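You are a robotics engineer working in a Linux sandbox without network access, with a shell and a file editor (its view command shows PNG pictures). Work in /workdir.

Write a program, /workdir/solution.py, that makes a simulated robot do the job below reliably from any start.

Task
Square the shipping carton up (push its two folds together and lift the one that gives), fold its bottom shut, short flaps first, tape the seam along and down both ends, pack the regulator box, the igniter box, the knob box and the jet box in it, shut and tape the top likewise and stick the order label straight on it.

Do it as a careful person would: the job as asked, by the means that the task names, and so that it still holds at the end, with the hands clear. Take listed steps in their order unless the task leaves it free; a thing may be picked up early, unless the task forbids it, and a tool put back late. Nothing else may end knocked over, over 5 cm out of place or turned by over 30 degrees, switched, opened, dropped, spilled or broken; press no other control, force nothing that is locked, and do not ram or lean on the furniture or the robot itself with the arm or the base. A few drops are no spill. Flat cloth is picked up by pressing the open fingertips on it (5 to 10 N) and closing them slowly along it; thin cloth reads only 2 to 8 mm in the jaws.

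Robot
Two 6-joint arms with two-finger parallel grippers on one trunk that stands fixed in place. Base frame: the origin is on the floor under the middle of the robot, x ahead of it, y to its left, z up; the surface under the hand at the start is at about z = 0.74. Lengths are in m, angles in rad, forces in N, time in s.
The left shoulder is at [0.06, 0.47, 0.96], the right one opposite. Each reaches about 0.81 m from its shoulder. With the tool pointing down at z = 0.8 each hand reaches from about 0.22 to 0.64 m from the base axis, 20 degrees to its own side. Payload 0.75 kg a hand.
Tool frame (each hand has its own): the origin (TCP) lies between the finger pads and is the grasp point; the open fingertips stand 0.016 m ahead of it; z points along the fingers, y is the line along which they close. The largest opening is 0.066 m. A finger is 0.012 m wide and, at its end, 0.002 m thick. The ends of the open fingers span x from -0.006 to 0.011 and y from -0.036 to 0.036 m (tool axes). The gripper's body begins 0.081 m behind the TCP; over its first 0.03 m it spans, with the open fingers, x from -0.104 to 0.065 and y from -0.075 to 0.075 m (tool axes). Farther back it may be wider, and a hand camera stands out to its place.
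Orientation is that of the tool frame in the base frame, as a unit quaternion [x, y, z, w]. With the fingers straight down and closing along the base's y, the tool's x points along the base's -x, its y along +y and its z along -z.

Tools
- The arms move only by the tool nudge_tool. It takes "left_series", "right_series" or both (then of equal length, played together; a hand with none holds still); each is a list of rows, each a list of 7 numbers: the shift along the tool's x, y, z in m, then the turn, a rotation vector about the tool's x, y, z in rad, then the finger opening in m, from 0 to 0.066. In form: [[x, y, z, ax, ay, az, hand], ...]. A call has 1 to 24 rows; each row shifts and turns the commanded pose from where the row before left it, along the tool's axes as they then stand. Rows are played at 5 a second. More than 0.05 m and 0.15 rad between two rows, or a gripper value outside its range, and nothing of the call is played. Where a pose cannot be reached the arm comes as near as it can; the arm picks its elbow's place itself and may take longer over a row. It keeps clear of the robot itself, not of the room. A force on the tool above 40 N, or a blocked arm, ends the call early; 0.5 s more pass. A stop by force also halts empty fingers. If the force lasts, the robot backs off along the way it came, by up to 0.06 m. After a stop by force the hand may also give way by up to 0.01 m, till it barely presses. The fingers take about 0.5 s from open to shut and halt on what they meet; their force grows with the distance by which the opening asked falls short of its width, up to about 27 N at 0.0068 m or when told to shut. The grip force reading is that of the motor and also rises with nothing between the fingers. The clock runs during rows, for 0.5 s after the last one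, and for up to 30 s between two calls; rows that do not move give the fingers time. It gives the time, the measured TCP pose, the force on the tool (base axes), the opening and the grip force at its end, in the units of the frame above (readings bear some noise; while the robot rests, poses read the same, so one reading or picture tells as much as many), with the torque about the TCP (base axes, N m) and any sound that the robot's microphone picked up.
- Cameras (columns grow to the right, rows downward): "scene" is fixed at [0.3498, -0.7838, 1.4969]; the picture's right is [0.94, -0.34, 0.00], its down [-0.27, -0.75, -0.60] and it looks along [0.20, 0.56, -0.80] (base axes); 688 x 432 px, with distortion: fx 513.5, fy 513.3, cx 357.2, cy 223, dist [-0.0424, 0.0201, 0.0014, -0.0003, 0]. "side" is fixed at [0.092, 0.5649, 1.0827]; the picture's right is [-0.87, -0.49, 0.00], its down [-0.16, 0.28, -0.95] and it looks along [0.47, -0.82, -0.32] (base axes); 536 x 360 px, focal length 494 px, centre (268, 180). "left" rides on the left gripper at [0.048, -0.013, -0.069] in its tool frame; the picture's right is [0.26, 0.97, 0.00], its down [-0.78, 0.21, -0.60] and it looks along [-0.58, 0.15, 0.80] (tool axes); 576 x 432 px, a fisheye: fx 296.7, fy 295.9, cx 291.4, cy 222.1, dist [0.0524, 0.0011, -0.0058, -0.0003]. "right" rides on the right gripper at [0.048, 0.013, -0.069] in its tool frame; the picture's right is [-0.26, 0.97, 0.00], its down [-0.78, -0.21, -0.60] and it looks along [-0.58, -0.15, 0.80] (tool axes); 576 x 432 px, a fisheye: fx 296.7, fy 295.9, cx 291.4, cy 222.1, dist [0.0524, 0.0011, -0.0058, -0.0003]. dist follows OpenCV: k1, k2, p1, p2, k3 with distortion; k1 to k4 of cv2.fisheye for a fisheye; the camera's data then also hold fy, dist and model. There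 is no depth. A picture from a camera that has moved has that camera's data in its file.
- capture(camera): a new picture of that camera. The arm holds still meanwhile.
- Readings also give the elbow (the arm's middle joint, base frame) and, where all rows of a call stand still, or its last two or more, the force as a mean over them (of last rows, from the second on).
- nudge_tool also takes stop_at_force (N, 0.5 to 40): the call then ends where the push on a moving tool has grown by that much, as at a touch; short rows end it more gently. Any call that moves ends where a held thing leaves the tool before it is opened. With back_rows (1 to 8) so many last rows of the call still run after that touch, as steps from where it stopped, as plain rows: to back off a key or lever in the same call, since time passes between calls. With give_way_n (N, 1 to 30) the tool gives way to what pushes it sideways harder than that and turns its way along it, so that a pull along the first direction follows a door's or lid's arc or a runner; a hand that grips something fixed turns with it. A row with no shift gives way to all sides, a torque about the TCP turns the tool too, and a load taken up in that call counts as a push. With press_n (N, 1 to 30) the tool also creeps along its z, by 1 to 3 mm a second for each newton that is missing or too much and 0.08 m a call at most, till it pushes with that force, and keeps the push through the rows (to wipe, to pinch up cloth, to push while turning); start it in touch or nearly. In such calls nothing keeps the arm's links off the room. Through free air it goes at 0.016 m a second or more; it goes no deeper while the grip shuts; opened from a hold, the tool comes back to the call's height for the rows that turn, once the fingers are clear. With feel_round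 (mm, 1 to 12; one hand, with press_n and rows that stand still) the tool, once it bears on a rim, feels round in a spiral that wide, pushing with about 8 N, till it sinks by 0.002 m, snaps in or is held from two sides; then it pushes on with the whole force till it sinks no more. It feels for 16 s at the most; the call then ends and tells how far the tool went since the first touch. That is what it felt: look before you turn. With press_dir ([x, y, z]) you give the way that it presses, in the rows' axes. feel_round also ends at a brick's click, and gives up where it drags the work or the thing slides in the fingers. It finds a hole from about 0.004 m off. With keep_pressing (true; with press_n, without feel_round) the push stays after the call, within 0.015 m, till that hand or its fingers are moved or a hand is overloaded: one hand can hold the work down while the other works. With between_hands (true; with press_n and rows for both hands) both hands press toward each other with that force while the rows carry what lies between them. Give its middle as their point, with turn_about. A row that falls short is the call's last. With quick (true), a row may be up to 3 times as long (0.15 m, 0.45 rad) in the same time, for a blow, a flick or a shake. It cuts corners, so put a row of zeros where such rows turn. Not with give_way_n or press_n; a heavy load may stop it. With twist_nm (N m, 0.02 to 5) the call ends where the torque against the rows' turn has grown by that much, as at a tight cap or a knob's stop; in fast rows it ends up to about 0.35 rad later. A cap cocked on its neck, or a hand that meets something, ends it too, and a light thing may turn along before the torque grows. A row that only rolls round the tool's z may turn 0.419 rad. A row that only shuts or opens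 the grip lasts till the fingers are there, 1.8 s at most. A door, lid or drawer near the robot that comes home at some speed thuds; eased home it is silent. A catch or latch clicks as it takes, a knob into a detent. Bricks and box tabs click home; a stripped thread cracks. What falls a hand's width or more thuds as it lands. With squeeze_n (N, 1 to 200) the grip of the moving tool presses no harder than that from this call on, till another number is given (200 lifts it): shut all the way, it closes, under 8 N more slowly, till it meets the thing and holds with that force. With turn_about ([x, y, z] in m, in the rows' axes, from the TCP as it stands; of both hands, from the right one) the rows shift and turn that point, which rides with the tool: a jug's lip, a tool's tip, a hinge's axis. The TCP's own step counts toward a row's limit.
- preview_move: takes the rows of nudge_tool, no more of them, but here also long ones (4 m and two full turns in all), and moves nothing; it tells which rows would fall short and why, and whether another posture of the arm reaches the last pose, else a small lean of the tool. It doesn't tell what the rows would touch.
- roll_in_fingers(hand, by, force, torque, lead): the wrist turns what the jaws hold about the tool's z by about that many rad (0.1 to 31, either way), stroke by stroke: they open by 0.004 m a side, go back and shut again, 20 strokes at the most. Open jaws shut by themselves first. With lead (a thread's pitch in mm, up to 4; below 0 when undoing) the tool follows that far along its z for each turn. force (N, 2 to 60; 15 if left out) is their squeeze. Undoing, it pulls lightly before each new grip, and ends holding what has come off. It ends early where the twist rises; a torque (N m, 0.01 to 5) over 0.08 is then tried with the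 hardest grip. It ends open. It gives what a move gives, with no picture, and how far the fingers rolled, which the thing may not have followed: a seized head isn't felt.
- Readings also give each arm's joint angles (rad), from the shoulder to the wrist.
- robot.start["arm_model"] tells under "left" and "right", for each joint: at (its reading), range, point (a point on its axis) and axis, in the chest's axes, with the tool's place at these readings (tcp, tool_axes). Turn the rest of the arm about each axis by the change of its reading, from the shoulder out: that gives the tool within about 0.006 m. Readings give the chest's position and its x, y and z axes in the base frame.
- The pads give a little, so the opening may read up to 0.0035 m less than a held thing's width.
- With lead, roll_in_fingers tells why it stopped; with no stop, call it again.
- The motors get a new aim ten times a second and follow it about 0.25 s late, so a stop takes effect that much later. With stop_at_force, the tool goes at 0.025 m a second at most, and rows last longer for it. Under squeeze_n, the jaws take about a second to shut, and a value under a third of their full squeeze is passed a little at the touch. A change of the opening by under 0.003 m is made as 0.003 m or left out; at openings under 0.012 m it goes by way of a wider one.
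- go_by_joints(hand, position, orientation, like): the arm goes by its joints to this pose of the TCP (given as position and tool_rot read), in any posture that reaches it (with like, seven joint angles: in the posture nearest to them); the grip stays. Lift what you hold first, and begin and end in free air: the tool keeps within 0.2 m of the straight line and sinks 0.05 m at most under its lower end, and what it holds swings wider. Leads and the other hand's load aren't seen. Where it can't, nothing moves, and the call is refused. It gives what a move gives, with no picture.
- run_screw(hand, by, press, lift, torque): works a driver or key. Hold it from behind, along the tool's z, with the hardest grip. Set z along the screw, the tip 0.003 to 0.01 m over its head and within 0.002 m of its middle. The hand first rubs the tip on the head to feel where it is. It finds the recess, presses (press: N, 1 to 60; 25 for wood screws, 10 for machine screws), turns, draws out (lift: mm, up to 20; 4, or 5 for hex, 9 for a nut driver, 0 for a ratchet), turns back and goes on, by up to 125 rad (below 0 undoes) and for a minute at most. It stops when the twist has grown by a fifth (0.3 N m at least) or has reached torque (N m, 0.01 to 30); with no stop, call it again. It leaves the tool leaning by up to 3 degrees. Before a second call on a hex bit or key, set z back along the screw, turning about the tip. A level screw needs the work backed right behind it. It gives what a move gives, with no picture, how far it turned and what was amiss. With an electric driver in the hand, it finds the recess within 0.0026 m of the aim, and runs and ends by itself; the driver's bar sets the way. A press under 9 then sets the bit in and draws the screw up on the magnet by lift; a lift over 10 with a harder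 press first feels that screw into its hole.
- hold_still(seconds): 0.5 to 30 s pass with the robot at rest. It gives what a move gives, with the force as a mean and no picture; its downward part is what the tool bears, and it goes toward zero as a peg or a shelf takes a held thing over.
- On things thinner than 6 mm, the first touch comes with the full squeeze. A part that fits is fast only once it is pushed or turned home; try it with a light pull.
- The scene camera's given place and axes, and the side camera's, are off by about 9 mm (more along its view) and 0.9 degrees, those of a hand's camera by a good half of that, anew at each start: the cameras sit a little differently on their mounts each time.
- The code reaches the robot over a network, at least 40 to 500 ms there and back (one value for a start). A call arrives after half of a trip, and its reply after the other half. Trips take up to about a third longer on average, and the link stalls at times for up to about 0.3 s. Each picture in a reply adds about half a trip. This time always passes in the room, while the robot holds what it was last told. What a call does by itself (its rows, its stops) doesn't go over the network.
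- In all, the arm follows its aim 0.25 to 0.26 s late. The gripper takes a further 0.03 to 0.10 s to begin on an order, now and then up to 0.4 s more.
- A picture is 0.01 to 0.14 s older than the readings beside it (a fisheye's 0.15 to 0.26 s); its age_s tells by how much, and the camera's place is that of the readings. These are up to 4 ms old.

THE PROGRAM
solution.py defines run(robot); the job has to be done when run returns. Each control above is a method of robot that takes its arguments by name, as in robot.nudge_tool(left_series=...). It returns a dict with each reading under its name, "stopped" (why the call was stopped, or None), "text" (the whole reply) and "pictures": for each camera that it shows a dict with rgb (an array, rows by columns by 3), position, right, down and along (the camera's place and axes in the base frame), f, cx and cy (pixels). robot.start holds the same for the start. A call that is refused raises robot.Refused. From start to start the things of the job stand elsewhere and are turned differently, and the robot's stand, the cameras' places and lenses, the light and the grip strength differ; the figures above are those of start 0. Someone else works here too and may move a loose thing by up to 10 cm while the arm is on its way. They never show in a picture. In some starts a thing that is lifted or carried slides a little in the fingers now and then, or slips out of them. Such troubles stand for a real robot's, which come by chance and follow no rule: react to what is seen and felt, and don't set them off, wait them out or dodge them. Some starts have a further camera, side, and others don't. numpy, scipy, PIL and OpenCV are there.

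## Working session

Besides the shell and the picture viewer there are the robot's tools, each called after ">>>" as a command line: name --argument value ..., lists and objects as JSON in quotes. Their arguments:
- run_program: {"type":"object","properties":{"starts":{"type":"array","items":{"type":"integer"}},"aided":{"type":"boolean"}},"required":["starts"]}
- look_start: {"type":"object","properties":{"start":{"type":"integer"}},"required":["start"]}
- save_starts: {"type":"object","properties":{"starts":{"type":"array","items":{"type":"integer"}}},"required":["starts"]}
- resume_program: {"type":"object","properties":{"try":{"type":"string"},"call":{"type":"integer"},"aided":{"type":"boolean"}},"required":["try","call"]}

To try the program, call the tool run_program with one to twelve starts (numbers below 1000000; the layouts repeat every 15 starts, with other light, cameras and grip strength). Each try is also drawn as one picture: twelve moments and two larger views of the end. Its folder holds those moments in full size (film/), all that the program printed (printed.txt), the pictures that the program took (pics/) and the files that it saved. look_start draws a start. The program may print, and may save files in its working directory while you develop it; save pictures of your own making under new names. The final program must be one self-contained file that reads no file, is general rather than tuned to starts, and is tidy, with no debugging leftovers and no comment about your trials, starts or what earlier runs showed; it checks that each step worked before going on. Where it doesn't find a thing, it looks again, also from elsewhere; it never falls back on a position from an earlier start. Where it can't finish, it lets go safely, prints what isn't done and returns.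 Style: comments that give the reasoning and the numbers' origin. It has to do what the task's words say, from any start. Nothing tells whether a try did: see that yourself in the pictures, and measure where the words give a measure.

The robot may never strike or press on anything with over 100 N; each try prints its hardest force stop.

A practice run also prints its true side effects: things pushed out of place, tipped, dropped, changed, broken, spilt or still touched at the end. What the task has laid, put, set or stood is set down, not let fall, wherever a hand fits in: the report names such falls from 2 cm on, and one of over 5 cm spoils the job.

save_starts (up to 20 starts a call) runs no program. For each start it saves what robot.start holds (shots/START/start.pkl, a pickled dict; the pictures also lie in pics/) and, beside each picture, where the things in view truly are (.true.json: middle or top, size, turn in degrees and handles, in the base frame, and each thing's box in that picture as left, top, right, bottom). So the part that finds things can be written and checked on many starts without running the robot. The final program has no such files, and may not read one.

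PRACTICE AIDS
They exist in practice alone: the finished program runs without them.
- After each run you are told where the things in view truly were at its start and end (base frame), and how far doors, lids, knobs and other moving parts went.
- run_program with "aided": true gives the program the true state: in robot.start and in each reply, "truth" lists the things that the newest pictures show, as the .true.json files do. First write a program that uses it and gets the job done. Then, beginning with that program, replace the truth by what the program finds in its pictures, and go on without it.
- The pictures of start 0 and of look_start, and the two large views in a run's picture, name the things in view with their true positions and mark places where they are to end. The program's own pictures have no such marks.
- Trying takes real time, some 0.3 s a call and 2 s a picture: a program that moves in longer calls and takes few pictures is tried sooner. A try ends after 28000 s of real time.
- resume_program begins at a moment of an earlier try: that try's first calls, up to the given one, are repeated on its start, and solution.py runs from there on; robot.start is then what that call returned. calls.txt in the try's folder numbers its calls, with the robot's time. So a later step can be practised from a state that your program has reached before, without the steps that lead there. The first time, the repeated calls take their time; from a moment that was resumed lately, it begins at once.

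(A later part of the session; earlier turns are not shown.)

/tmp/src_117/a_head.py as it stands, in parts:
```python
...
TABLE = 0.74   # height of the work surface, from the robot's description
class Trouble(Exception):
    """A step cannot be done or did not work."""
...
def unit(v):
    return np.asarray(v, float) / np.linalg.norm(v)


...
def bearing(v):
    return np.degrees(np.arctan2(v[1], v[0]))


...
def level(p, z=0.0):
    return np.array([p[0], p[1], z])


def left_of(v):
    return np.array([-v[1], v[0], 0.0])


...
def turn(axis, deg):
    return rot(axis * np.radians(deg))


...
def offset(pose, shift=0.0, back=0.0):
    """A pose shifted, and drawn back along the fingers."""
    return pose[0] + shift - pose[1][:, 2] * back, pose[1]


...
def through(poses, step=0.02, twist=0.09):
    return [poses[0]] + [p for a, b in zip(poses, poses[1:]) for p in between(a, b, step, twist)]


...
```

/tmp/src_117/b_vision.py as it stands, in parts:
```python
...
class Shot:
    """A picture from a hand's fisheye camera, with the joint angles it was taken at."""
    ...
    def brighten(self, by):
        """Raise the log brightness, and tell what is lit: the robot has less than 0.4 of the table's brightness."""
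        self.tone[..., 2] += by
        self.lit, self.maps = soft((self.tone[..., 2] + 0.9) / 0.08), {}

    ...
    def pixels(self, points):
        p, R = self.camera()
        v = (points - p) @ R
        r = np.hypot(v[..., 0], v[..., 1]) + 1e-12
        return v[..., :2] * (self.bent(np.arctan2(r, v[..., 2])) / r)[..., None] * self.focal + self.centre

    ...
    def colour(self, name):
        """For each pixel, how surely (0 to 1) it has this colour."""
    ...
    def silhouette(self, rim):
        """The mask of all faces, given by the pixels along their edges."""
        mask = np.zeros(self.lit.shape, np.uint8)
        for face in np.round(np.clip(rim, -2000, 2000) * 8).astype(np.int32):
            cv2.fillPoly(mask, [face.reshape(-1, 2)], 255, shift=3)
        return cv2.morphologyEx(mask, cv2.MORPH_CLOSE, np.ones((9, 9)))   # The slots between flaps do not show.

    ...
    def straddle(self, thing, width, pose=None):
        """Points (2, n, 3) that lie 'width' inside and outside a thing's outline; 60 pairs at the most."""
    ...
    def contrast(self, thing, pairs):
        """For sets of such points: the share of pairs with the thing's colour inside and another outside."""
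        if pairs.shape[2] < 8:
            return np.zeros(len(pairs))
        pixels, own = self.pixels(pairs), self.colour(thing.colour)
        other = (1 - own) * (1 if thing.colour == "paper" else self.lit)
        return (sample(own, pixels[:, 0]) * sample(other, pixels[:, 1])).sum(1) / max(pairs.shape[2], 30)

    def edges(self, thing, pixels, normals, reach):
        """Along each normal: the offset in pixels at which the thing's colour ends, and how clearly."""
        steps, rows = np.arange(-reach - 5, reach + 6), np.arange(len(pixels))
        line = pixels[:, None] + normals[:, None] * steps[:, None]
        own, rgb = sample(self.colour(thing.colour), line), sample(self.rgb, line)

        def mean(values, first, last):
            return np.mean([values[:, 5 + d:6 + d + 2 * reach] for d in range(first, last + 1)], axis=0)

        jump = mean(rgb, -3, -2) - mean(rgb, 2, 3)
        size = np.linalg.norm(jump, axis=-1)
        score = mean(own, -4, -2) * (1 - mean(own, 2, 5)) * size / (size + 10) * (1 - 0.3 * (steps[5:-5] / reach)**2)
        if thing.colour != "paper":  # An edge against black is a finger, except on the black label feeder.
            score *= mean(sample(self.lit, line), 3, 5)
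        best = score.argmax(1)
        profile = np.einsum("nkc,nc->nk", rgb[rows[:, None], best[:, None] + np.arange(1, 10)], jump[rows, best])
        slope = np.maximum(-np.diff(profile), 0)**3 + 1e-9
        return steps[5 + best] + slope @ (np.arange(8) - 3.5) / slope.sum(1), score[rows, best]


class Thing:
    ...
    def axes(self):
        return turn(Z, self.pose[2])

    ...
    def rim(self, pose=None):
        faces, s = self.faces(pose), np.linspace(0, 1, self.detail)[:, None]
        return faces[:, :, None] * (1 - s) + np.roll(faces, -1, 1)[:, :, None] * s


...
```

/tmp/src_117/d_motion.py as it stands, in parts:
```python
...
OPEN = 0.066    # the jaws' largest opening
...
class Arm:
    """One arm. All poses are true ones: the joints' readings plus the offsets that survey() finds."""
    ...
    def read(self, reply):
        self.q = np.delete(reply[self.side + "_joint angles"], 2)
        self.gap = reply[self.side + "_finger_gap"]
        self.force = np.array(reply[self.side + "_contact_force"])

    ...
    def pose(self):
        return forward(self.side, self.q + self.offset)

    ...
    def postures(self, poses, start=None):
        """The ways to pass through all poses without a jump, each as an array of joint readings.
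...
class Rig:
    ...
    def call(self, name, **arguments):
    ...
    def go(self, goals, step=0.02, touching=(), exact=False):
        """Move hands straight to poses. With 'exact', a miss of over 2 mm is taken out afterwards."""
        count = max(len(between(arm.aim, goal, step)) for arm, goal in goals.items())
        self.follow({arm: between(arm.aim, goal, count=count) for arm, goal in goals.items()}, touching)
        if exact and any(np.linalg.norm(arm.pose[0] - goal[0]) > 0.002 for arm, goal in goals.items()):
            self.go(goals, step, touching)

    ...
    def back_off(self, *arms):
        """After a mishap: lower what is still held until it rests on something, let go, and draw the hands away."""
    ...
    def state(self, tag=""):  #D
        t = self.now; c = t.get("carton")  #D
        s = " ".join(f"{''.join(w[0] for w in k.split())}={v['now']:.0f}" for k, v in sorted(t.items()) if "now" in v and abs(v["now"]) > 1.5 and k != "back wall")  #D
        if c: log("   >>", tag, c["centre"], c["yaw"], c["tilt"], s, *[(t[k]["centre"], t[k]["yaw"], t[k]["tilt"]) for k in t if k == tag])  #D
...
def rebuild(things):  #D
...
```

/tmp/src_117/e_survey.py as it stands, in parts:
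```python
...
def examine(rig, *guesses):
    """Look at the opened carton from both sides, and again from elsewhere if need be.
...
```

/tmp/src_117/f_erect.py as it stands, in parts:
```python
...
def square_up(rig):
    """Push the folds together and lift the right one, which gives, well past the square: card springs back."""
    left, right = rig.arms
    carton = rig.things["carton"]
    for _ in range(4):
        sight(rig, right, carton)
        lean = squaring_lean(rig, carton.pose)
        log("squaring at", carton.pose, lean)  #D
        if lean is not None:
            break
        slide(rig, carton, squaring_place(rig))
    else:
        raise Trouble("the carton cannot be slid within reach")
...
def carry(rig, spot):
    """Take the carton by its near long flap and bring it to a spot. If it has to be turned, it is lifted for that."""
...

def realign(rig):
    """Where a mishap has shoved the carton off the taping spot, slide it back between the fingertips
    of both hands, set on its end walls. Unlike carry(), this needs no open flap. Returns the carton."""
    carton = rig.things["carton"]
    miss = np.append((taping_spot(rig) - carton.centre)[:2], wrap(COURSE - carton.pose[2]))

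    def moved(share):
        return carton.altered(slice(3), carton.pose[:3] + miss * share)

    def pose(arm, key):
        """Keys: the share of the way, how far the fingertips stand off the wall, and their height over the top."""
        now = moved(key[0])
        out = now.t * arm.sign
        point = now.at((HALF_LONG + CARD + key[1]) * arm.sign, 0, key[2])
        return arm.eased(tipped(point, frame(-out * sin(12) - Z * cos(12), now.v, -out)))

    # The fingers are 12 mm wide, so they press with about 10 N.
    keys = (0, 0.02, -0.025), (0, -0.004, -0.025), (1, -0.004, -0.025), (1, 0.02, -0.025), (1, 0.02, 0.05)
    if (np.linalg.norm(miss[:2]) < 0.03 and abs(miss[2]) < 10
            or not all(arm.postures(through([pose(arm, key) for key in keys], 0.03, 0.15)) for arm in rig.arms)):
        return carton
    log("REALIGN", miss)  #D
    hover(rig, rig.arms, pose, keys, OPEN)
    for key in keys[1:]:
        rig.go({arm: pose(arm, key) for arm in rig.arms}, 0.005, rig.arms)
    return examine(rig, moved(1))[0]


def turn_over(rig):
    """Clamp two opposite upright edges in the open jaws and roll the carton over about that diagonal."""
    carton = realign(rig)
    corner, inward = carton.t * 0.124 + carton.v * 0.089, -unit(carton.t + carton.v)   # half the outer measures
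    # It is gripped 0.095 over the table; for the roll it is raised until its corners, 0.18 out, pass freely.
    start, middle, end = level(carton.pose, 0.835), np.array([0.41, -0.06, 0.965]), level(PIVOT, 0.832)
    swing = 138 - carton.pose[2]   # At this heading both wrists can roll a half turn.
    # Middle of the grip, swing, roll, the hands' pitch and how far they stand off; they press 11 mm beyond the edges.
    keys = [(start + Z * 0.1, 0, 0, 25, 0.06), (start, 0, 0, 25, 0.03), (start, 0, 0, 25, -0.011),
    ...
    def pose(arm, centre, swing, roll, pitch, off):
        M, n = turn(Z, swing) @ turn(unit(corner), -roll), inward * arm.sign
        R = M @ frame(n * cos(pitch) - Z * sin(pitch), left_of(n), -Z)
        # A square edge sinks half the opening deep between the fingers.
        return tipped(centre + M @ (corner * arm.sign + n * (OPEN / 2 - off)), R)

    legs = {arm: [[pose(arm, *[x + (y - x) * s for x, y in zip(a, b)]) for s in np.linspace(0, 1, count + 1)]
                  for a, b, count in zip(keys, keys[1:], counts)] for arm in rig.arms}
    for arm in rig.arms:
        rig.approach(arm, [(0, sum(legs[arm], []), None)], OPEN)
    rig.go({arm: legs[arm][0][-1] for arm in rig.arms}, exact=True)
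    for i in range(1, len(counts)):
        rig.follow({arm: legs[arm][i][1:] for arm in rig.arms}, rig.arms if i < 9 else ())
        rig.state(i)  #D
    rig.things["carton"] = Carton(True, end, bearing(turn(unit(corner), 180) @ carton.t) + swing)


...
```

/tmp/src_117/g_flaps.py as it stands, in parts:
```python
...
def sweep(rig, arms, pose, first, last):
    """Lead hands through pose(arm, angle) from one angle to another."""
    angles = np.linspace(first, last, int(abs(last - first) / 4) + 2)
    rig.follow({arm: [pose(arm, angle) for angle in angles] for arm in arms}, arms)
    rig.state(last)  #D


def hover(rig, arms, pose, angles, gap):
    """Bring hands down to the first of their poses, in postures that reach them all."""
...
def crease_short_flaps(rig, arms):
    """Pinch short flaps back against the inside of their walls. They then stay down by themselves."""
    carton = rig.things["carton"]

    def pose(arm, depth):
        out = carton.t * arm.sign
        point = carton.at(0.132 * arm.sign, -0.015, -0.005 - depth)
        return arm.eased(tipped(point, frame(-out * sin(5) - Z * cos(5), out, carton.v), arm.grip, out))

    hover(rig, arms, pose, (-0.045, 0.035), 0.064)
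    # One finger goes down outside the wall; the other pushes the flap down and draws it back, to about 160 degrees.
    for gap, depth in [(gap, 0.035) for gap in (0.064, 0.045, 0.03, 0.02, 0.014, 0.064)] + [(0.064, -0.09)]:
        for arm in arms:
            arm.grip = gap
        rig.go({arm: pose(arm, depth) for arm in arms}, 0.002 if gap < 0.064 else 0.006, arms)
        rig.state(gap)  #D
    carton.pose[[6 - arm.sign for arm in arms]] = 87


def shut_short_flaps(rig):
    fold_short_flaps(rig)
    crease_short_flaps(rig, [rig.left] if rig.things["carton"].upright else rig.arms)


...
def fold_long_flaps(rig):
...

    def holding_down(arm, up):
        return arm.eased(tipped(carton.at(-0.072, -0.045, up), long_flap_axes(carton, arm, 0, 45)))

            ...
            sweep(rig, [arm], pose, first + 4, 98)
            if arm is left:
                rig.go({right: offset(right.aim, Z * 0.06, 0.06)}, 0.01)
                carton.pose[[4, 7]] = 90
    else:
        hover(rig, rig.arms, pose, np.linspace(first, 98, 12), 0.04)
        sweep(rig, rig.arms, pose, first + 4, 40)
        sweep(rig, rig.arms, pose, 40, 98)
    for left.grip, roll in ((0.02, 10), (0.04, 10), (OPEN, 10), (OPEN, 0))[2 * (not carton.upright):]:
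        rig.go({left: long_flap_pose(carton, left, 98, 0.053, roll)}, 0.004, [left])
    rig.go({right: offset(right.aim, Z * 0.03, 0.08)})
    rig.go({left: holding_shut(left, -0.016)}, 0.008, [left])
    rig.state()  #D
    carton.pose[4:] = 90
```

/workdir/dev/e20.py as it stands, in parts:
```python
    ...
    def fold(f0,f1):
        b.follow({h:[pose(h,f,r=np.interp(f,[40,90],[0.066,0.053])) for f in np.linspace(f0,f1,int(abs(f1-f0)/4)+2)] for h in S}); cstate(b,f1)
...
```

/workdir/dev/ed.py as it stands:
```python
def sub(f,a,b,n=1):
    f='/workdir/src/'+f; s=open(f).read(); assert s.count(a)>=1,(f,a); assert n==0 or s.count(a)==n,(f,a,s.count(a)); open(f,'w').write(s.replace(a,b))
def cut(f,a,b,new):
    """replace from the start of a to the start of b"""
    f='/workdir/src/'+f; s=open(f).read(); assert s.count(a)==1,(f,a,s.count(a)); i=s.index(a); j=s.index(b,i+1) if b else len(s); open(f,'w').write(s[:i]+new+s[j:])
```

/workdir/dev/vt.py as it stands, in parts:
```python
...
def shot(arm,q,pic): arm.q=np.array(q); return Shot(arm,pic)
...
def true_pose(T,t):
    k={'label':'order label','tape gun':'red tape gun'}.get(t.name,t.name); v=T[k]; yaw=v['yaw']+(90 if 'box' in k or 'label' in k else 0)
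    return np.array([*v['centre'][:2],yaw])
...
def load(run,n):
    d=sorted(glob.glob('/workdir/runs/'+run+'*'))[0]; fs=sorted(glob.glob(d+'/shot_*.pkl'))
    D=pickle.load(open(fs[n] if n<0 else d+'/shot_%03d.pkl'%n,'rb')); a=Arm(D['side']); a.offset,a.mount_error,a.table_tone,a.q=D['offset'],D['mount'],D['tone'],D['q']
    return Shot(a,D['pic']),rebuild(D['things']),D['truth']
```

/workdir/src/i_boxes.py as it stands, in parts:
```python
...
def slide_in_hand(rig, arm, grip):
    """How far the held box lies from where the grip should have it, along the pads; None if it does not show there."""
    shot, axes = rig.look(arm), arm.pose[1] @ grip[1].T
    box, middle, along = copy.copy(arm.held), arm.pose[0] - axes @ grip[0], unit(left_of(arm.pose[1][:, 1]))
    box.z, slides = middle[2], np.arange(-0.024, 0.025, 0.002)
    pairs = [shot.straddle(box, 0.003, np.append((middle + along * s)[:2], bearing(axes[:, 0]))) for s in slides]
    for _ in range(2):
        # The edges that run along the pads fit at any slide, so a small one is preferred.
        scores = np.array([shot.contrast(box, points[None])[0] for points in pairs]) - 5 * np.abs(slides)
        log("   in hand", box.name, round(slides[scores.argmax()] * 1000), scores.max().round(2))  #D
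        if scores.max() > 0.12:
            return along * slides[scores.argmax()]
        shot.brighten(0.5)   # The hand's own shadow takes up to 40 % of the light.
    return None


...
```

```bash
cd /workdir; python3 - <<'E'
exec(open('/workdir/dev/ed.py').read())
sub('b_vision.py','''    def edges(self, thing, pixels, normals, reach):''','''    def overlaps(self, thing, poses):
        """For poses of a convex thing: how well (0 to 1) its silhouette matches the hull of the patch of its colour
        that the middle one touches."""
        masks = [self.silhouette(self.pixels(thing.rim(pose))) > 0 for pose in poses]
        patches = cv2.connectedComponents(np.uint8(self.colour(thing.colour) > 0.5))[1]
        touched = np.flatnonzero(np.bincount(patches[masks[len(masks) // 2]])[1:] > 200) + 1
        hull = np.zeros(patches.shape, np.uint8)
        if len(touched):
            cv2.fillConvexPoly(hull, cv2.convexHull(cv2.findNonZero(np.uint8(np.isin(patches, touched)))), 1)
        return np.array([(hull & mask).sum() / (hull | mask).sum() for mask in masks])

    def edges(self, thing, pixels, normals, reach):''')
cut('i_boxes.py','''    box.z, slides = middle[2]''','''        shot.brighten(0.5)''','''    box.z, slides = middle[2], np.arange(-0.054, 0.055, 0.002)   # So far out, the pads still get the longest box.
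    poses = [np.append((middle + along * slide)[:2], bearing(axes[:, 0])) for slide in slides]
    pairs = [shot.straddle(box, 0.003, pose) for pose in poses]
    for _ in range(2):
        # Edges tell a small slide best and the whole patch a large one. The edges that run
        # along the pads fit at any slide, so a small one is preferred.
        edges = np.array([shot.contrast(box, points[None])[0] for points in pairs])
        scores = edges + shot.overlaps(box, poses) / 2 - 5 * np.abs(slides)
        log("   in hand", box.name, round(slides[scores.argmax()] * 1000), scores.max().round(2))  #D
        if scores.max() > 0.35:
            return along * slides[scores.argmax()]
''')
E
sed -n '/^def slide_in_hand/,/^def take_box/p' src/i_boxes.py
cat > /tmp/ih5.py <<'E'
exec(open('/workdir/dev/vt.py').read())
np.set_printoptions(precision=2,suppress=True,linewidth=200)
rows=pickle.load(open('/tmp/rows.pkl','rb'))
out=[]
class R_:
    def look(s,a): return s.shot
LOG=[]
def log(*a): LOG.append(a)
for r in rows:
    if int(r[0].split('_')[0])<109: continue
    D=pickle.load(open(f'runs/{r[0]}/shot_{r[1]:03d}.pkl','rb')); a=Arm(D['side']); a.offset,a.mount_error,a.table_tone,a.q=D['offset'],D['mount'],D['tone'],D['q']
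    rig=R_(); rig.shot=Shot(a,D['pic']); things=rebuild(D['things']); b=things[r[2]]; T=D['truth']
    p,R=a.pose
    if r[6]=='take' and not (r[2] in T): pose,z,kind=b.pose,TABLE,'belief'
    elif r[2] in T: pose,z,kind=true_pose(T,b),T[r[2]]['centre'][2]-b.size[2]/2,'truth'
    else: continue
    middle=level(pose,z); middle=middle-level(R[:,1])*((middle-p)@R[:,1])
    A=turn(Z,pose[2]); grip=(A.T@(p-middle),A.T@R); a.held=b; LOG.clear()
    s=slide_in_hand(rig,a,grip)
    v=np.nan if s is None else (s@unit(left_of(R[:,1])))*1000
    out.append((kind=='truth',v,LOG[-1][3],r[3]))
    if not abs(v)<=8 or LOG[-1][3]<0.5: print(*r[:5],r[6],kind,[l[2:] for l in LOG])
o=np.array(out); 
for k in (0,1):
    x=o[o[:,0]==k]; print(k,len(x),np.nanpercentile(np.abs(x[:,1]),[50,90,99]),np.percentile(x[:,2],[0,1,10,50]))
E
time python3 /tmp/ih5.py
```

```text
def slide_in_hand(rig, arm, grip):
    """How far the held box lies from where the grip should have it, along the pads; None if it does not show there."""
    shot, axes = rig.look(arm), arm.pose[1] @ grip[1].T
    box, middle, along = copy.copy(arm.held), arm.pose[0] - axes @ grip[0], unit(left_of(arm.pose[1][:, 1]))
    box.z, slides = middle[2], np.arange(-0.054, 0.055, 0.002)   # So far out, the pads still get the longest box.
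    poses = [np.append((middle + along * slide)[:2], bearing(axes[:, 0])) for slide in slides]
    pairs = [shot.straddle(box, 0.003, pose) for pose in poses]
    for _ in range(2):
        # Edges tell a small slide best and the whole patch a large one. The edges that run
        # along the pads fit at any slide, so a small one is preferred.
        edges = np.array([shot.contrast(box, points[None])[0] for points in pairs])
        scores = edges + shot.overlaps(box, poses) / 2 - 5 * np.abs(slides)
        log("   in hand", box.name, round(slides[scores.argmax()] * 1000), scores.max().round(2))  #D
        if scores.max() > 0.35:
            return along * slides[scores.argmax()]
        shot.brighten(0.5)   # The hand's own shadow takes up to 40 % of the light.
    return None


def take_box(rig, arm, box, grip):
109_start28 59 igniter box 0 0.56 take truth [(8, np.float64(1.03))]
109_start28 65 knob box -12 0.08 take truth [(-8, np.float64(0.4))]
109_start28 77 knob box -4 0.13 take truth [(-8, np.float64(0.44))]
110_start26 69 regulator box 0 0.28 take truth [(-10, np.float64(0.48))]
110_start35 16 regulator box 0 0.86 take truth [(10, np.float64(1.28))]
110_start35 17 regulator box 2 0.89 put truth [(10, np.float64(1.23))]
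110_start35 21 igniter box 0 0.8 put truth [(8, np.float64(1.23))]
110_start35 29 jet box -2 0.67 put truth [(-10, np.float64(1.09))]
110_start35 59 regulator box 2 0.5 take truth [(10, np.float64(0.92))]
110_start35 71 knob box 0 0.57 take truth [(-10, np.float64(0.89))]
110_start35 77 jet box 0 0.64 take truth [(-10, np.float64(1.1))]
110_start43 59 igniter box 0 0.48 put truth [(8, np.float64(0.93))]
110_start45 21 regulator box -6 0.74 put truth [(-10, np.float64(1.06))]
110_start45 36 regulator box -6 0.58 put truth [(-12, np.float64(0.87))]
111_start50 16 regulator box 0 0.82 take truth [(8, np.float64(1.27))]
111_start50 17 regulator box 0 0.75 put truth [(8, np.float64(1.2))]
111_start50 21 igniter box 2 0.8 put truth [(8, np.float64(1.16))]
111_start50 24 knob box 4 0.36 take truth [(10, np.float64(0.79))]
111_start50 29 jet box -2 0.72 put truth [(-10, np.float64(1.14))]
111_start50 59 regulator box 0 0.54 take truth [(10, np.float64(1.03))]
111_start50 65 igniter box 2 0.59 take truth [(-10, np.float64(0.87))]
116_start1005 24 knob box 2 0.45 take truth [(8, np.float64(0.88))]
121_start1025 24 knob box -10 0.45 take belief [(-12, np.float64(0.87))]
121_start1034 62 igniter box -4 0.15 take belief [(44, np.float64(0.62))]
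0 96 [ 2.   4.  13.6] [0.52 0.61 0.89 1.06]
1 559 [ 2.  6. 10.] [0.4  0.6  0.82 1.02]
real	1m17.317s
user	1m10.154s
sys	0m6.015s
```

```bash
cd /workdir; python3 - <<'E'
exec(open('/workdir/dev/ed.py').read())
sub('g_flaps.py','''        rig.state(gap)  #D
''','''        rig.state(gap)  #D
        if gap == 0.014 and max(arm.gap for arm in arms) > 0.028:   # The goods are in its way; time does as much.
            rig.call("hold_still", seconds=30)
            rig.state("held")  #D
''')
E
grep -h "g 1[0-9]\.\|g 2[0-9]\." /dev/null; python3 - <<'E'
import glob,re,numpy as np
g=[]
for f in glob.glob('/workdir/runs/1[12]*_start*/log.txt'):
    L=open(f).read().split('\n'); on=False; m=99
    for l in L:
        if l.startswith('STEP'):
            if on: g.append(m)
            on=l.startswith('STEP 15'); m=99
        k=re.match(r'\d+ l .* g ([\d.]+)',l)
        if on and k: m=min(m,float(k[1]))
print(sorted(g))
E
dev/cfg "('121',14)" 16 dev/all.py
```

```text
[7.5, 12.2, 12.2, 12.3, 12.4, 12.5, 12.5, 12.7, 12.7, 13.0, 13.0, 13.2, 13.3, 13.4, 13.6, 13.8, 13.9, 14.0, 14.1, 14.1, 14.2, 14.2, 14.3, 14.3, 14.3, 14.4, 14.5, 14.5, 14.6, 14.7, 14.9, 15.6, 15.8, 36.7]
```

>>> resume_program --try "121_start1034" --call 466 --aided true

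```text
start 1034: the program ran to its end; ended at 1445 s after 125 calls; force stops 0; side effects: none; picture: runs/124_start1034/film.png
truly, at the start (base frame, m): shipping carton middle [0.428, -0.145, 0.742], turned -71.0 degrees; regulator box middle [0.356, 0.224, 0.759], turned 67.0 degrees; shipping carton inside top [0.386, -0.159, 0.828], turned -71.0 degrees; igniter box middle [0.318, 0.096, 0.755], turned 166.0 degrees; knob box middle [0.45, 0.053, 0.759], turned -161.0 degrees; jet box middle [0.475, 0.161, 0.753], turned -37.0 degrees; order label middle [0.576, 0.143, 0.815], turned -98.0 degrees; shipping carton front bottom flap middle [0.339, -0.175, 0.742], turned to 0.0 degrees (shut 90.0, open 0.0); shipping carton left bottom flap middle [0.331, -0.14, 0.749], turned to 0.0 degrees (shut 90.0, open 0.0); shipping carton left wall middle [0.417, -0.112, 0.749], turned to 2.0 degrees (shut 90.0, open 0.0); shipping carton back bottom flap middle [0.394, -0.336, 0.752], turned to 0.0 degrees (shut 90.0, open 0.0); shipping carton back wall middle [0.483, -0.306, 0.752], turned to 178.0 degrees (shut 90.0, open 0.0); shipping carton right bottom flap middle [0.409, -0.368, 0.745], turned to -0.0 degrees (shut 90.0, open 0.0); shipping carton left top flap middle [0.502, -0.083, 0.749], turned to 0.0 degrees (shut 90.0, open 0.0); shipping carton front top flap middle [0.517, -0.115, 0.742], turned to 0.0 degrees (shut 90.0, open 0.0); shipping carton back top flap middle [0.571, -0.275, 0.752], turned to 0.0 degrees (shut 90.0, open 0.0)
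truly, at the end (base frame, m): shipping carton middle [0.437, -0.012, 0.792], turned -35.0 degrees; order label middle [0.576, 0.143, 0.815], turned -98.0 degrees; rack post middle [0.489, 0.493, 0.806], turned -90.0 degrees; rack post middle [0.489, 0.443, 0.806], turned -90.0 degrees; parts board middle [0.399, 0.469, 0.753], turned -90.0 degrees; short burner tube middle [0.39, 0.564, 0.749], turned -89.0 degrees
truly, parts that move: shipping carton front bottom flap turns from 90 (shut) to 0 (open) degrees: 0 at the start, 0 to 90.1 on the way, 90 at the end; shipping carton left bottom flap turns from 90 (shut) to 0 (open) degrees: 0 at the start, 0 to 89.8 on the way, 89.7 at the end; shipping carton left wall turns from 90 (shut) to 0 (open) degrees: 2 at the start, 2 to 91.2 on the way, 91.2 at the end; shipping carton back bottom flap turns from 90 (shut) to 0 (open) degrees: 0 at the start, 0 to 90 on the way, 90 at the end; shipping carton back wall turns from 90 (shut) to 0 (open) degrees: 178 at the start, 88.8 to 178 on the way, 88.8 at the end; shipping carton right bottom flap turns from 90 (shut) to 0 (open) degrees: -0 at the start, -0 to 89.8 on the way, 89.7 at the end; shipping carton left top flap turns from 90 (shut) to 0 (open) degrees: 0 at the start, -1.5 to 133.4 on the way, 90 at the end; shipping carton front top flap turns from 90 (shut) to 0 (open) degrees: 0 at the start, -27.2 to 90.3 on the way, 90.3 at the end
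```

```bash
cd /workdir; RUN=124_start1034 dev/lg | grep -v "^travel\|locate\|scores\|^shot" | cut -c1-200 | sed -n '14,75p'; RUN=124_start1034 dev/lg "MISHAP|taped|stroke"
```

```text
1108 r [0.428 -0.112 0.857] miss [0 7 4] [1 0 0] F [0 3 5] g 39.0
 >> 120 [0.445, -0.012, 0.792] -37.0 90 btf=-23 ftf=-27 lbf=90 ltf=109 lw=88 rbf=90 rtf=94 rw=88
 ~ 1113 ltf 109>58; rtf 94>52
1113 l [0.341 -0.044 0.911] miss [0 0 0] [0 0 0] F [3 -10 -2] g 40.0
1113 r [0.438 -0.124 0.911] miss [1 1 -1] [0 0 0] F [-2 0 -4] g 39.6
 >> 45 [0.445, -0.012, 0.792] -37.0 90 btf=-23 ftf=-27 lbf=90 ltf=58 lw=88 rbf=90 rtf=52 rw=88
1115 l [0.34 -0.044 0.959] miss [-1 0 -2] [0 0 0] F [-1 1 -3] g 40.0
1115 r [0.439 -0.126 0.961] miss [2 0 -1] [0 -1 0] F [-2 -1 -4] g 39.6
1117 l [0.301 -0.034 0.965] miss [1 0 1] [0 0 0] F [-5 12 -4] g 64.0
1119 l [0.296 -0.036 0.904] miss [-4 -2 0] [0 0 0] F [1 -1 3] g 64.0
1120 l [0.303 -0.034 0.903] miss [3 1 -1] [0 0 0] F [3 -6 -2] g 64.0
 ~ 1124 ltf 58>113
1124 l [0.301 -0.036 0.832] miss [1 -2 7] [-1 -1 0] F [1 -3 8] g 64.0
 >> 0.064 [0.445, -0.012, 0.792] -37.0 90 bbf=90 btf=-23 fbf=90 ftf=-27 lbf=90 ltf=113 lw=88 rtf=52
 ~ 1126 carton [-5 4 0] -1; regulator box [-5 4 0] -1; igniter box [-5 5 0] -1; knob box [-6 5 0] -1; jet box [-5 5 0] 0
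1126 l [0.297 -0.031 0.834] miss [5 -3 11] [-1 -1 0] F [7 -12 2] g 46.7
 >> 0.045 [0.44, -0.008, 0.792] -38.0 90 bbf=90 btf=-23 fbf=90 ftf=-27 lbf=90 ltf=113 lw=88 rtf=52
1128 l [0.293 -0.028 0.839] miss [7 -4 16] [-2 -1 0] F [6 -12 5] g 36.5
 >> 0.03 [0.44, -0.008, 0.792] -38.0 90 bbf=90 btf=-23 fbf=90 ftf=-27 lbf=90 ltf=114 lw=88 rtf=52
 ~ 1130 knob box [-3 3 0] 0; jet box [-3 3 0] -1
1130 l [0.29 -0.025 0.838] miss [7 -4 16] [-2 -2 0] F [6 -12 4] g 35.6
 >> 0.02 [0.437, -0.006, 0.792] -38.0 90 bbf=90 btf=-23 fbf=90 ftf=-27 lbf=90 ltf=114 lw=88 rtf=52
1131 l [0.288 -0.023 0.839] miss [8 -4 17] [-2 -2 0] F [7 -11 5] g 35.2
 >> 0.014 [0.435, -0.004, 0.792] -38.0 90 bbf=90 btf=-23 fbf=90 ftf=-27 lbf=90 ltf=114 lw=88 rtf=52
 ~ 1162 igniter box [11 -8 4] 1; jet box [2 -2 -11] 4; ltf 114>133
 >> held [0.437, -0.006, 0.793] -38.0 90 bbf=90 btf=-23 fbf=90 ftf=-27 lbf=90 ltf=133 lw=88 rtf=52
 ~ 1164 ltf 133>114
1164 l [0.3 -0.033 0.827] miss [0 1 2] [0 0 0] F [-4 10 1] g 63.9
 >> 0.064 [0.437, -0.006, 0.793] -38.0 90 bbf=90 btf=-23 fbf=90 ftf=-27 lbf=90 ltf=114 lw=88 rtf=52
 ~ 1169 ltf 114>81
1169 l [0.299 -0.032 0.948] miss [-1 2 -1] [0 0 0] F [-1 2 -4] g 63.9
 >> 0.064 [0.437, -0.006, 0.792] -38.0 90 btf=-23 ftf=-27 lbf=90 ltf=81 lw=88 rbf=90 rtf=52 rw=88
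1174 l [0.322 0.095 1.021] miss [-1 1 -1] [0 0 0] F [6 -6 2] g 63.9
1178 r [0.326 -0.268 1.019] miss [-1 0 -1] [0 0 0] F [6 2 1] g 65.6
 flaps [93 -26 88 -22 53]
 >> truth [0.437, -0.006, 0.792] -38.0 90 btf=-23 fbf=90 ftf=-27 lbf=90 ltf=81 lw=88 rbf=90 rtf=52 rw=88
1184 l [0.228 0.027 0.92] miss [0 -1 0] [0 0 0] F [0 -2 3] g 63.9
 flap 5 0.12 2157
1189 r [0.504 -0.221 0.921] miss [1 0 3] [0 0 0] F [-14 -3 2] g 65.6
 flap 7 0.06 615
SAVED 15 124_start1034 call 497
STEP 16 shut and tape the top
1195 r [0.419 -0.168 0.974] miss [0 0 -3] [0 0 0] F [10 4 1] g 0.0
1196 r [0.42 -0.165 0.917] miss [1 1 1] [0 0 0] F [2 1 3] g 0.0
1198 r [0.417 -0.167 0.915] miss [-1 0 -2] [0 0 0] F [10 4 -1] g 0.0
 ~ 1202 rtf 52>124
1202 r [0.417 -0.164 0.826] miss [-2 3 9] [1 0 0] F [2 0 11] g 0.0
 >> [0.437, -0.006, 0.793] -38.0 90 bbf=90 btf=-23 fbf=90 ftf=-27 lbf=90 ltf=81 lw=88 rbf=90 rtf=124 rw=88
1205 l [0.447 0.048 0.971] miss [0 2 0] [0 0 0] F [-6 4 -1] g 0.0
1207 l [0.448 0.046 0.91] miss [0 0 -1] [0 0 0] F [1 -1 3] g 0.0
 ~ 1213 carton [-3 -6 0] 2; ftf -27>36
 ~ 1216 ftf 36>89
1216 l [0.385 -0.04 0.863] miss [2 -6 14] [-2 -1 0] F [2 -6 9] g 0.0
 >> 98 [0.434, -0.012, 0.792] -36.0 90 bbf=90 btf=-23 fbf=90 ftf=89 lbf=90 ltf=90 lw=91 rbf=90 rtf=123 rw=91
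 ~ 1220 rtf 123>90
1220 r [0.449 -0.194 0.92] miss [-3 0 1] [0 0 0] F [-1 -1 -3] g 0.0
1222 r [0.344 -0.221 0.973] miss [1 0 0] [0 -1 0] F [7 3 0] g 0.0
1223 r [0.342 -0.223 0.916] miss [-1 -1 3] [0 0 0] F [1 1 3] g 0.0
1224 r [0.344 -0.222 0.913] miss [0 0 0] [0 0 0] F [-6 -3 0] g 0.0
 ~ 1230 btf -23>51
 ~ 1234 btf 51>90
1234 r [0.408 -0.141 0.859] miss [4 5 10] [1 -1 0] F [5 0 16] g 0.0
stroke rip | rip rip, rip, rip rip, rip rip, rip, rip | rip | rip | 0.112 0.0
taped [1 1 1] True
```

```bash
cd /workdir; python3 - <<'E'
import glob,re,numpy as np
q=[];M=[]
for f in glob.glob('/workdir/runs/1[012][0-9]_start*/log.txt'):
    if int(f.split('/')[-2][:3])<109: continue
    L=open(f).read().split('\n'); on=False
    for i,l in enumerate(L):
        if l.startswith('STEP'): on=l.startswith(('STEP 6 ','STEP 16')); first=True; st=l[5:7]
        if on and first and 'locate carton' in l and L[i-1].startswith('shot') and 'right' in L[i-1]:
            first=False; k=re.findall(r'[-\d.]+',l); q.append((float(k[0]),float(k[1]),f.split('/')[-2],st))
            mm=[np.linalg.norm([float(x) for x in re.findall(r'[-\d.]+',re.search(r'miss \[(.*?)\]',x)[1])]) for x in L[max(0,i-22):i] if ' miss [' in x]
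            M.append((round(max(mm)),f.split('/')[-2],st))
print(len(q),sorted(q)[:8]); print(sorted(M)[::-1][:12])
E
grep -n "^def locate" -A22 src/*.py | cut -d- -f3- ; awk '$0 ~ /14(0[0-9])/' runs/121_start1034/calls.txt | head -8 | cut -c1-120
```

```text
94 [(0.58, 80.0, '109_start28', '6 '), (0.61, 92.0, '111_start49', '6 '), (0.65, 87.0, '109_start30', '6 '), (0.65, 94.0, '121_start1031', '6 '), (0.66, 85.0, '110_start45', '6 '), (0.66, 88.0, '110_start26', '6 '), (0.67, 87.0, '110_start38', '16'), (0.67, 89.0, '110_start35', '6 ')]
[(31, '121_start1031', '16'), (30, '121_start1032', '16'), (29, '121_start1033', '16'), (29, '121_start1028', '16'), (29, '121_start1027', '16'), (29, '121_start1023', '16'), (28, '121_start1035', '16'), (28, '121_start1029', '16'), (28, '121_start1026', '16'), (28, '110_start45', '6 '), (27, '121_start1030', '16'), (27, '121_start1025', '16')]
src/e_survey.py:106:def locate(shots, thing):
    """Bring a thing's pose up to date; it may have been moved by 10 cm. Returns the merit of the fit."""
    start = thing.pose.copy()
    best = refine(shots, thing, (12, 8, 4, 3)), thing.pose.copy()
    if best[0][0] < 0.8:   # The zone is those 10 cm and the five steps that seek() goes.
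        thing.pose = start.copy()
        x, y = start[:2] + thing.faces().mean((0, 1))[:2] - thing.centre[:2]
        fit = find(shots, thing, (x - 0.16, x + 0.16, y - 0.16, y + 0.16))
        best = max(best, (fit, thing.pose), key=lambda b: b[0][0] * b[0][1])
    thing.pose = best[1] if convincing(best[0]) else start
    log("   locate", thing.name, np.round(best[0], 2), thing.pose, "moved", (thing.pose - start)[:3] * [1000, 1000, 1])  #D
    return merit(best[0])


def confirm(rig, arm, thing):
    """A last look from just above a thing, before it is touched. It takes out what the arm's calibration leaves.
    From this near, glare may hide two thirds of an outline; the rest does if the thing has not moved."""
    planned, shots = thing.pose.copy(), [rig.look(arm)]
    limit = 0.02 if locate(shots, thing) else 0.006 * (np.array(refine(shots, thing)) > (0.25, 12)).all()
    if np.linalg.norm(thing.pose[:2] - planned[:2]) >= limit:
        raise Trouble(f"the {thing.name} is not where it was")
    thing.pose[2] = planned[2] + wrap(thing.pose[2] - planned[2], getattr(thing, "symmetry", 360))

592 1400.7 s nudge_tool
593 1404.9 s nudge_tool
594 1406.2 s hold_still
595 1406.6 s capture
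596 1409.8 s nudge_tool
```

```bash
cd /workdir; python3 - <<'E'
exec(open('/workdir/dev/ed.py').read())
cut('g_flaps.py','''    hover(rig, arms, pose, (-0.045, 0.035), 0.064)''','''    carton.pose[[6 - arm.sign''','''    def pinch(gap, depth=0.035):
        for arm in arms:
            arm.grip = gap
        rig.go({arm: pose(arm, depth) for arm in arms}, 0.002 if gap < 0.064 else 0.006, arms)
        rig.state(gap)  #D

    hover(rig, arms, pose, (-0.045, 0.035), 0.064)
    # One finger goes down outside the wall; the other pushes the flap down and draws it back, to about 160 degrees.
    for gap in (0.064, 0.045, 0.03, 0.02, 0.014):
        pinch(gap)
    if max(arm.gap for arm in arms) > 0.028:   # The goods are in its way. Held for long, it sets at a lesser angle.
        log("STALLED crease")  #D
        rig.call("hold_still", seconds=30)
    pinch(0.064)
    pinch(0.064, -0.09)
''')
sub('g_flaps.py','''    def holding_down(arm, up):''','''    def fold(arms, gap):
        """A hand that presses its flap flat stays 0.03 short at most. If a short flap has risen by over
        20 degrees, the long one jams on its edge, and the short ones have to be folded anew."""
        hover(rig, arms, pose, np.linspace(first, 98, 12), gap)
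        sweep(rig, arms, pose, first + 4, 40)
        sweep(rig, arms, pose, 40, 98)
        if any(np.linalg.norm(arm.pose[0] - pose(arm, 98)[0]) > 0.04 for arm in arms):
            rig.back_off(*rig.arms)
            examine(rig, carton)
            shut_short_flaps(rig)
            raise Trouble("a long flap has jammed")

    def holding_down(arm, up):''')
cut('g_flaps.py','''        for arm in rig.arms:
            hover(rig, [arm], pose, np.linspace(first, 98, 12), 0)''','''    for left.grip, roll in''','''        fold([left], 0)
        rig.go({right: offset(right.aim, Z * 0.06, 0.06)}, 0.01)
        carton.pose[[4, 7]] = 90
        fold([right], 0)
    else:
        fold(rig.arms, 0.04)
''')
cut('f_erect.py','''def realign(rig):''','''    carton = rig.things["carton"]
    miss =''','''def realign(rig):
    """Where a mishap has shoved the carton off the taping spot, bring it back: by its near flap if that is open,
    else slid between the fingertips of both hands, set on its end walls. Returns the carton."""
''')
cut('f_erect.py','''    if (np.linalg.norm(miss[:2]) < 0.03 and abs(miss[2]) < 10''','''def turn_over''','''    if np.linalg.norm(miss[:2]) < 0.03 and abs(miss[2]) < 10:
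        return carton
    log("REALIGN", miss)  #D
    if carton.pose[6] < 20:
        carry(rig, taping_spot)
        return examine(rig, carton)[0]
    if not all(arm.postures(through([pose(arm, key) for key in keys], 0.03, 0.15)) for arm in rig.arms):
        return carton
    hover(rig, rig.arms, pose, keys, OPEN)
    for key in keys[1:]:
        rig.go({arm: pose(arm, key) for arm in rig.arms}, 0.005, rig.arms)
    return examine(rig, moved(1))[0]


''')
E
sed -n '/^def fold_long_flaps/,$p' src/g_flaps.py; dev/cfg "('121',15)" 17 dev/all.py
```

```text
def fold_long_flaps(rig):
    """Fold the long flaps over the short ones, and leave the left hand holding both down."""
    carton, (left, right) = rig.things["carton"], rig.arms
    # The fingertips come down just outside the flaps' edges, and to 24 mm below them.
    folds = {arm: min(carton.pose[5 - arm.sign], 0) for arm in rig.arms}
    starts = {arm: np.array([FLAP * cos(fold) - 0.022, FLAP * sin(fold) - 0.013]) for arm, fold in folds.items()}
    first = min(map(bearing, starts.values()))

    def pose(arm, angle):
        start = bearing(starts[arm])
        radius = np.interp(angle, (start, 0, 40, 90), (np.linalg.norm(starts[arm]), 0.066, 0.066, 0.053))
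        return long_flap_pose(carton, arm, max(angle, start), radius)

    def fold(arms, gap):
        """A hand that presses its flap flat stays 0.03 short at most. If a short flap has risen by over
        20 degrees, the long one jams on its edge, and the short ones have to be folded anew."""
        hover(rig, arms, pose, np.linspace(first, 98, 12), gap)
        sweep(rig, arms, pose, first + 4, 40)
        sweep(rig, arms, pose, 40, 98)
        if any(np.linalg.norm(arm.pose[0] - pose(arm, 98)[0]) > 0.04 for arm in arms):
            rig.back_off(*rig.arms)
            examine(rig, carton)
            shut_short_flaps(rig)
            raise Trouble("a long flap has jammed")

    def holding_down(arm, up):
        return arm.eased(tipped(carton.at(-0.072, -0.045, up), long_flap_axes(carton, arm, 0, 45)))

    def holding_shut(arm, up):
        return tipped(carton.at(0.012, 0.004, up), long_flap_axes(carton, arm, 0, 35))

    if carton.pose[[4, 6]].min() > 80:   # A faulty strip of tape holds them already.
        hover(rig, [left], holding_shut, (0.02, -0.016), OPEN)
        return rig.go({left: holding_shut(left, -0.016)}, 0.008, [left])
    if carton.upright:
        # The right short flap cannot be creased over the goods. So the right hand holds it down on them until
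        # the first long flap lies on it. Either hand's push keeps the carton from sliding under the other's.
        hover(rig, [right], holding_down, (0.06, -0.04), 0)
        rig.go({right: holding_down(right, -0.04)}, 0.006, [right])
        rig.state()  #D
        fold([left], 0)
        rig.go({right: offset(right.aim, Z * 0.06, 0.06)}, 0.01)
        carton.pose[[4, 7]] = 90
        fold([right], 0)
    else:
        fold(rig.arms, 0.04)
    for left.grip, roll in ((0.02, 10), (0.04, 10), (OPEN, 10), (OPEN, 0))[2 * (not carton.upright):]:
        rig.go({left: long_flap_pose(carton, left, 98, 0.053, roll)}, 0.004, [left])
    rig.go({right: offset(right.aim, Z * 0.03, 0.08)})
    rig.go({left: holding_shut(left, -0.016)}, 0.008, [left])
    rig.state()  #D
    carton.pose[4:] = 90
```

>>> resume_program --try "121_start1034" --call 495 --aided true

```text
start 1034: the program ran to its end; ended at 1795 s after 316 calls; force stops 3, the hardest at 42 N; side effects: tg post1 tipped; tg post1 was pushed out of place; picture: runs/125_start1034/film.png
truly, at the start (base frame, m): shipping carton middle [0.428, -0.145, 0.742], turned -71.0 degrees; regulator box middle [0.356, 0.224, 0.759], turned 67.0 degrees; shipping carton inside top [0.386, -0.159, 0.828], turned -71.0 degrees; igniter box middle [0.318, 0.096, 0.755], turned 166.0 degrees; knob box middle [0.45, 0.053, 0.759], turned -161.0 degrees; jet box middle [0.475, 0.161, 0.753], turned -37.0 degrees; order label middle [0.576, 0.143, 0.815], turned -98.0 degrees; shipping carton front bottom flap middle [0.339, -0.175, 0.742], turned to 0.0 degrees (shut 90.0, open 0.0); shipping carton left bottom flap middle [0.331, -0.14, 0.749], turned to 0.0 degrees (shut 90.0, open 0.0); shipping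 carton left wall middle [0.417, -0.112, 0.749], turned to 2.0 degrees (shut 90.0, open 0.0); shipping carton back bottom flap middle [0.394, -0.336, 0.752], turned to 0.0 degrees (shut 90.0, open 0.0); shipping carton back wall middle [0.483, -0.306, 0.752], turned to 178.0 degrees (shut 90.0, open 0.0); shipping carton right bottom flap middle [0.409, -0.368, 0.745], turned to -0.0 degrees (shut 90.0, open 0.0); shipping carton left top flap middle [0.502, -0.083, 0.749], turned to 0.0 degrees (shut 90.0, open 0.0); shipping carton front top flap middle [0.517, -0.115, 0.742], turned to 0.0 degrees (shut 90.0, open 0.0); shipping carton back top flap middle [0.571, -0.275, 0.752], turned to 0.0 degrees (shut 90.0, open 0.0)
truly, at the end (base frame, m): regulator box middle [0.567, 0.329, 0.771], turned 106.0 degrees; igniter box middle [0.497, 0.301, 0.785], turned -74.0 degrees; order label middle [0.576, 0.144, 0.815], turned -99.0 degrees; shipping carton front top flap middle [0.468, 0.427, 0.914], turned to -1.4 degrees (shut 90.0, open 0.0); shipping carton left top flap middle [0.413, 0.327, 0.864], turned to 75.0 degrees (shut 90.0, open 0.0); shipping carton right top flap middle [0.567, 0.373, 0.865], turned to 73.4 degrees (shut 90.0, open 0.0); rack post middle [0.488, 0.502, 0.806], turned -89.0 degrees; shipping carton left wall middle [0.37, 0.326, 0.807], turned to 90.6 degrees (shut 90.0, open 0.0); shipping carton back top flap middle [0.519, 0.247, 0.878], turned to -21.9 degrees (shut 90.0, open 0.0)
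truly, parts that move: shipping carton front bottom flap turns from 90 (shut) to 0 (open) degrees: 0 at the start, 0 to 90 on the way, 90 at the end; shipping carton left bottom flap turns from 90 (shut) to 0 (open) degrees: 0 at the start, 0 to 89.7 on the way, 89.7 at the end; shipping carton left wall turns from 90 (shut) to 0 (open) degrees: 2 at the start, 2 to 92.2 on the way, 90.6 at the end; shipping carton back bottom flap turns from 90 (shut) to 0 (open) degrees: 0 at the start, 0 to 90 on the way, 89.9 at the end; shipping carton back wall turns from 90 (shut) to 0 (open) degrees: 178 at the start, 87.8 to 178 on the way, 89.4 at the end; shipping carton right bottom flap turns from 90 (shut) to 0 (open) degrees: -0 at the start, -0 to 89.7 on the way, 89.7 at the end; shipping carton left top flap turns from 90 (shut) to 0 (open) degrees: 0 at the start, 0 to 126.4 on the way, 75 at the end; shipping carton front top flap turns from 90 (shut) to 0 (open) degrees: 0 at the start, -27 to 23.6 on the way, -1.4 at the end
Mishap in 'shut and tape the top': a long flap has jammed
again: shut and tape the top
Mishap in 'shut and tape the top': the carton is not to be made out
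Mishap in 'shut and tape the top': the carton is not to be made out
again: shut and tape the top
Mishap in 'shut and tape the top': the carton is not to be made out
again: shut and tape the top
Mishap in 'shut and tape the top': the carton is not to be made out
again: shut and tape the top
Mishap in 'shut and tape the top': the carton is not to be made out
again: shut and tape the top
Mishap in 'shut and tape the top': the carton is not to be made out
again: shut and tape the top
Mishap in 'shut and tape the top': the carton is not to be made out
again: shut and tape the top
Mishap in 'shut and tape the top': the carton is not to be made out
again: shut and tape the top
Gave up: it did not work in 8 attempts. Not done: shut and tape the top; stick the label on; put the tape gun back
```

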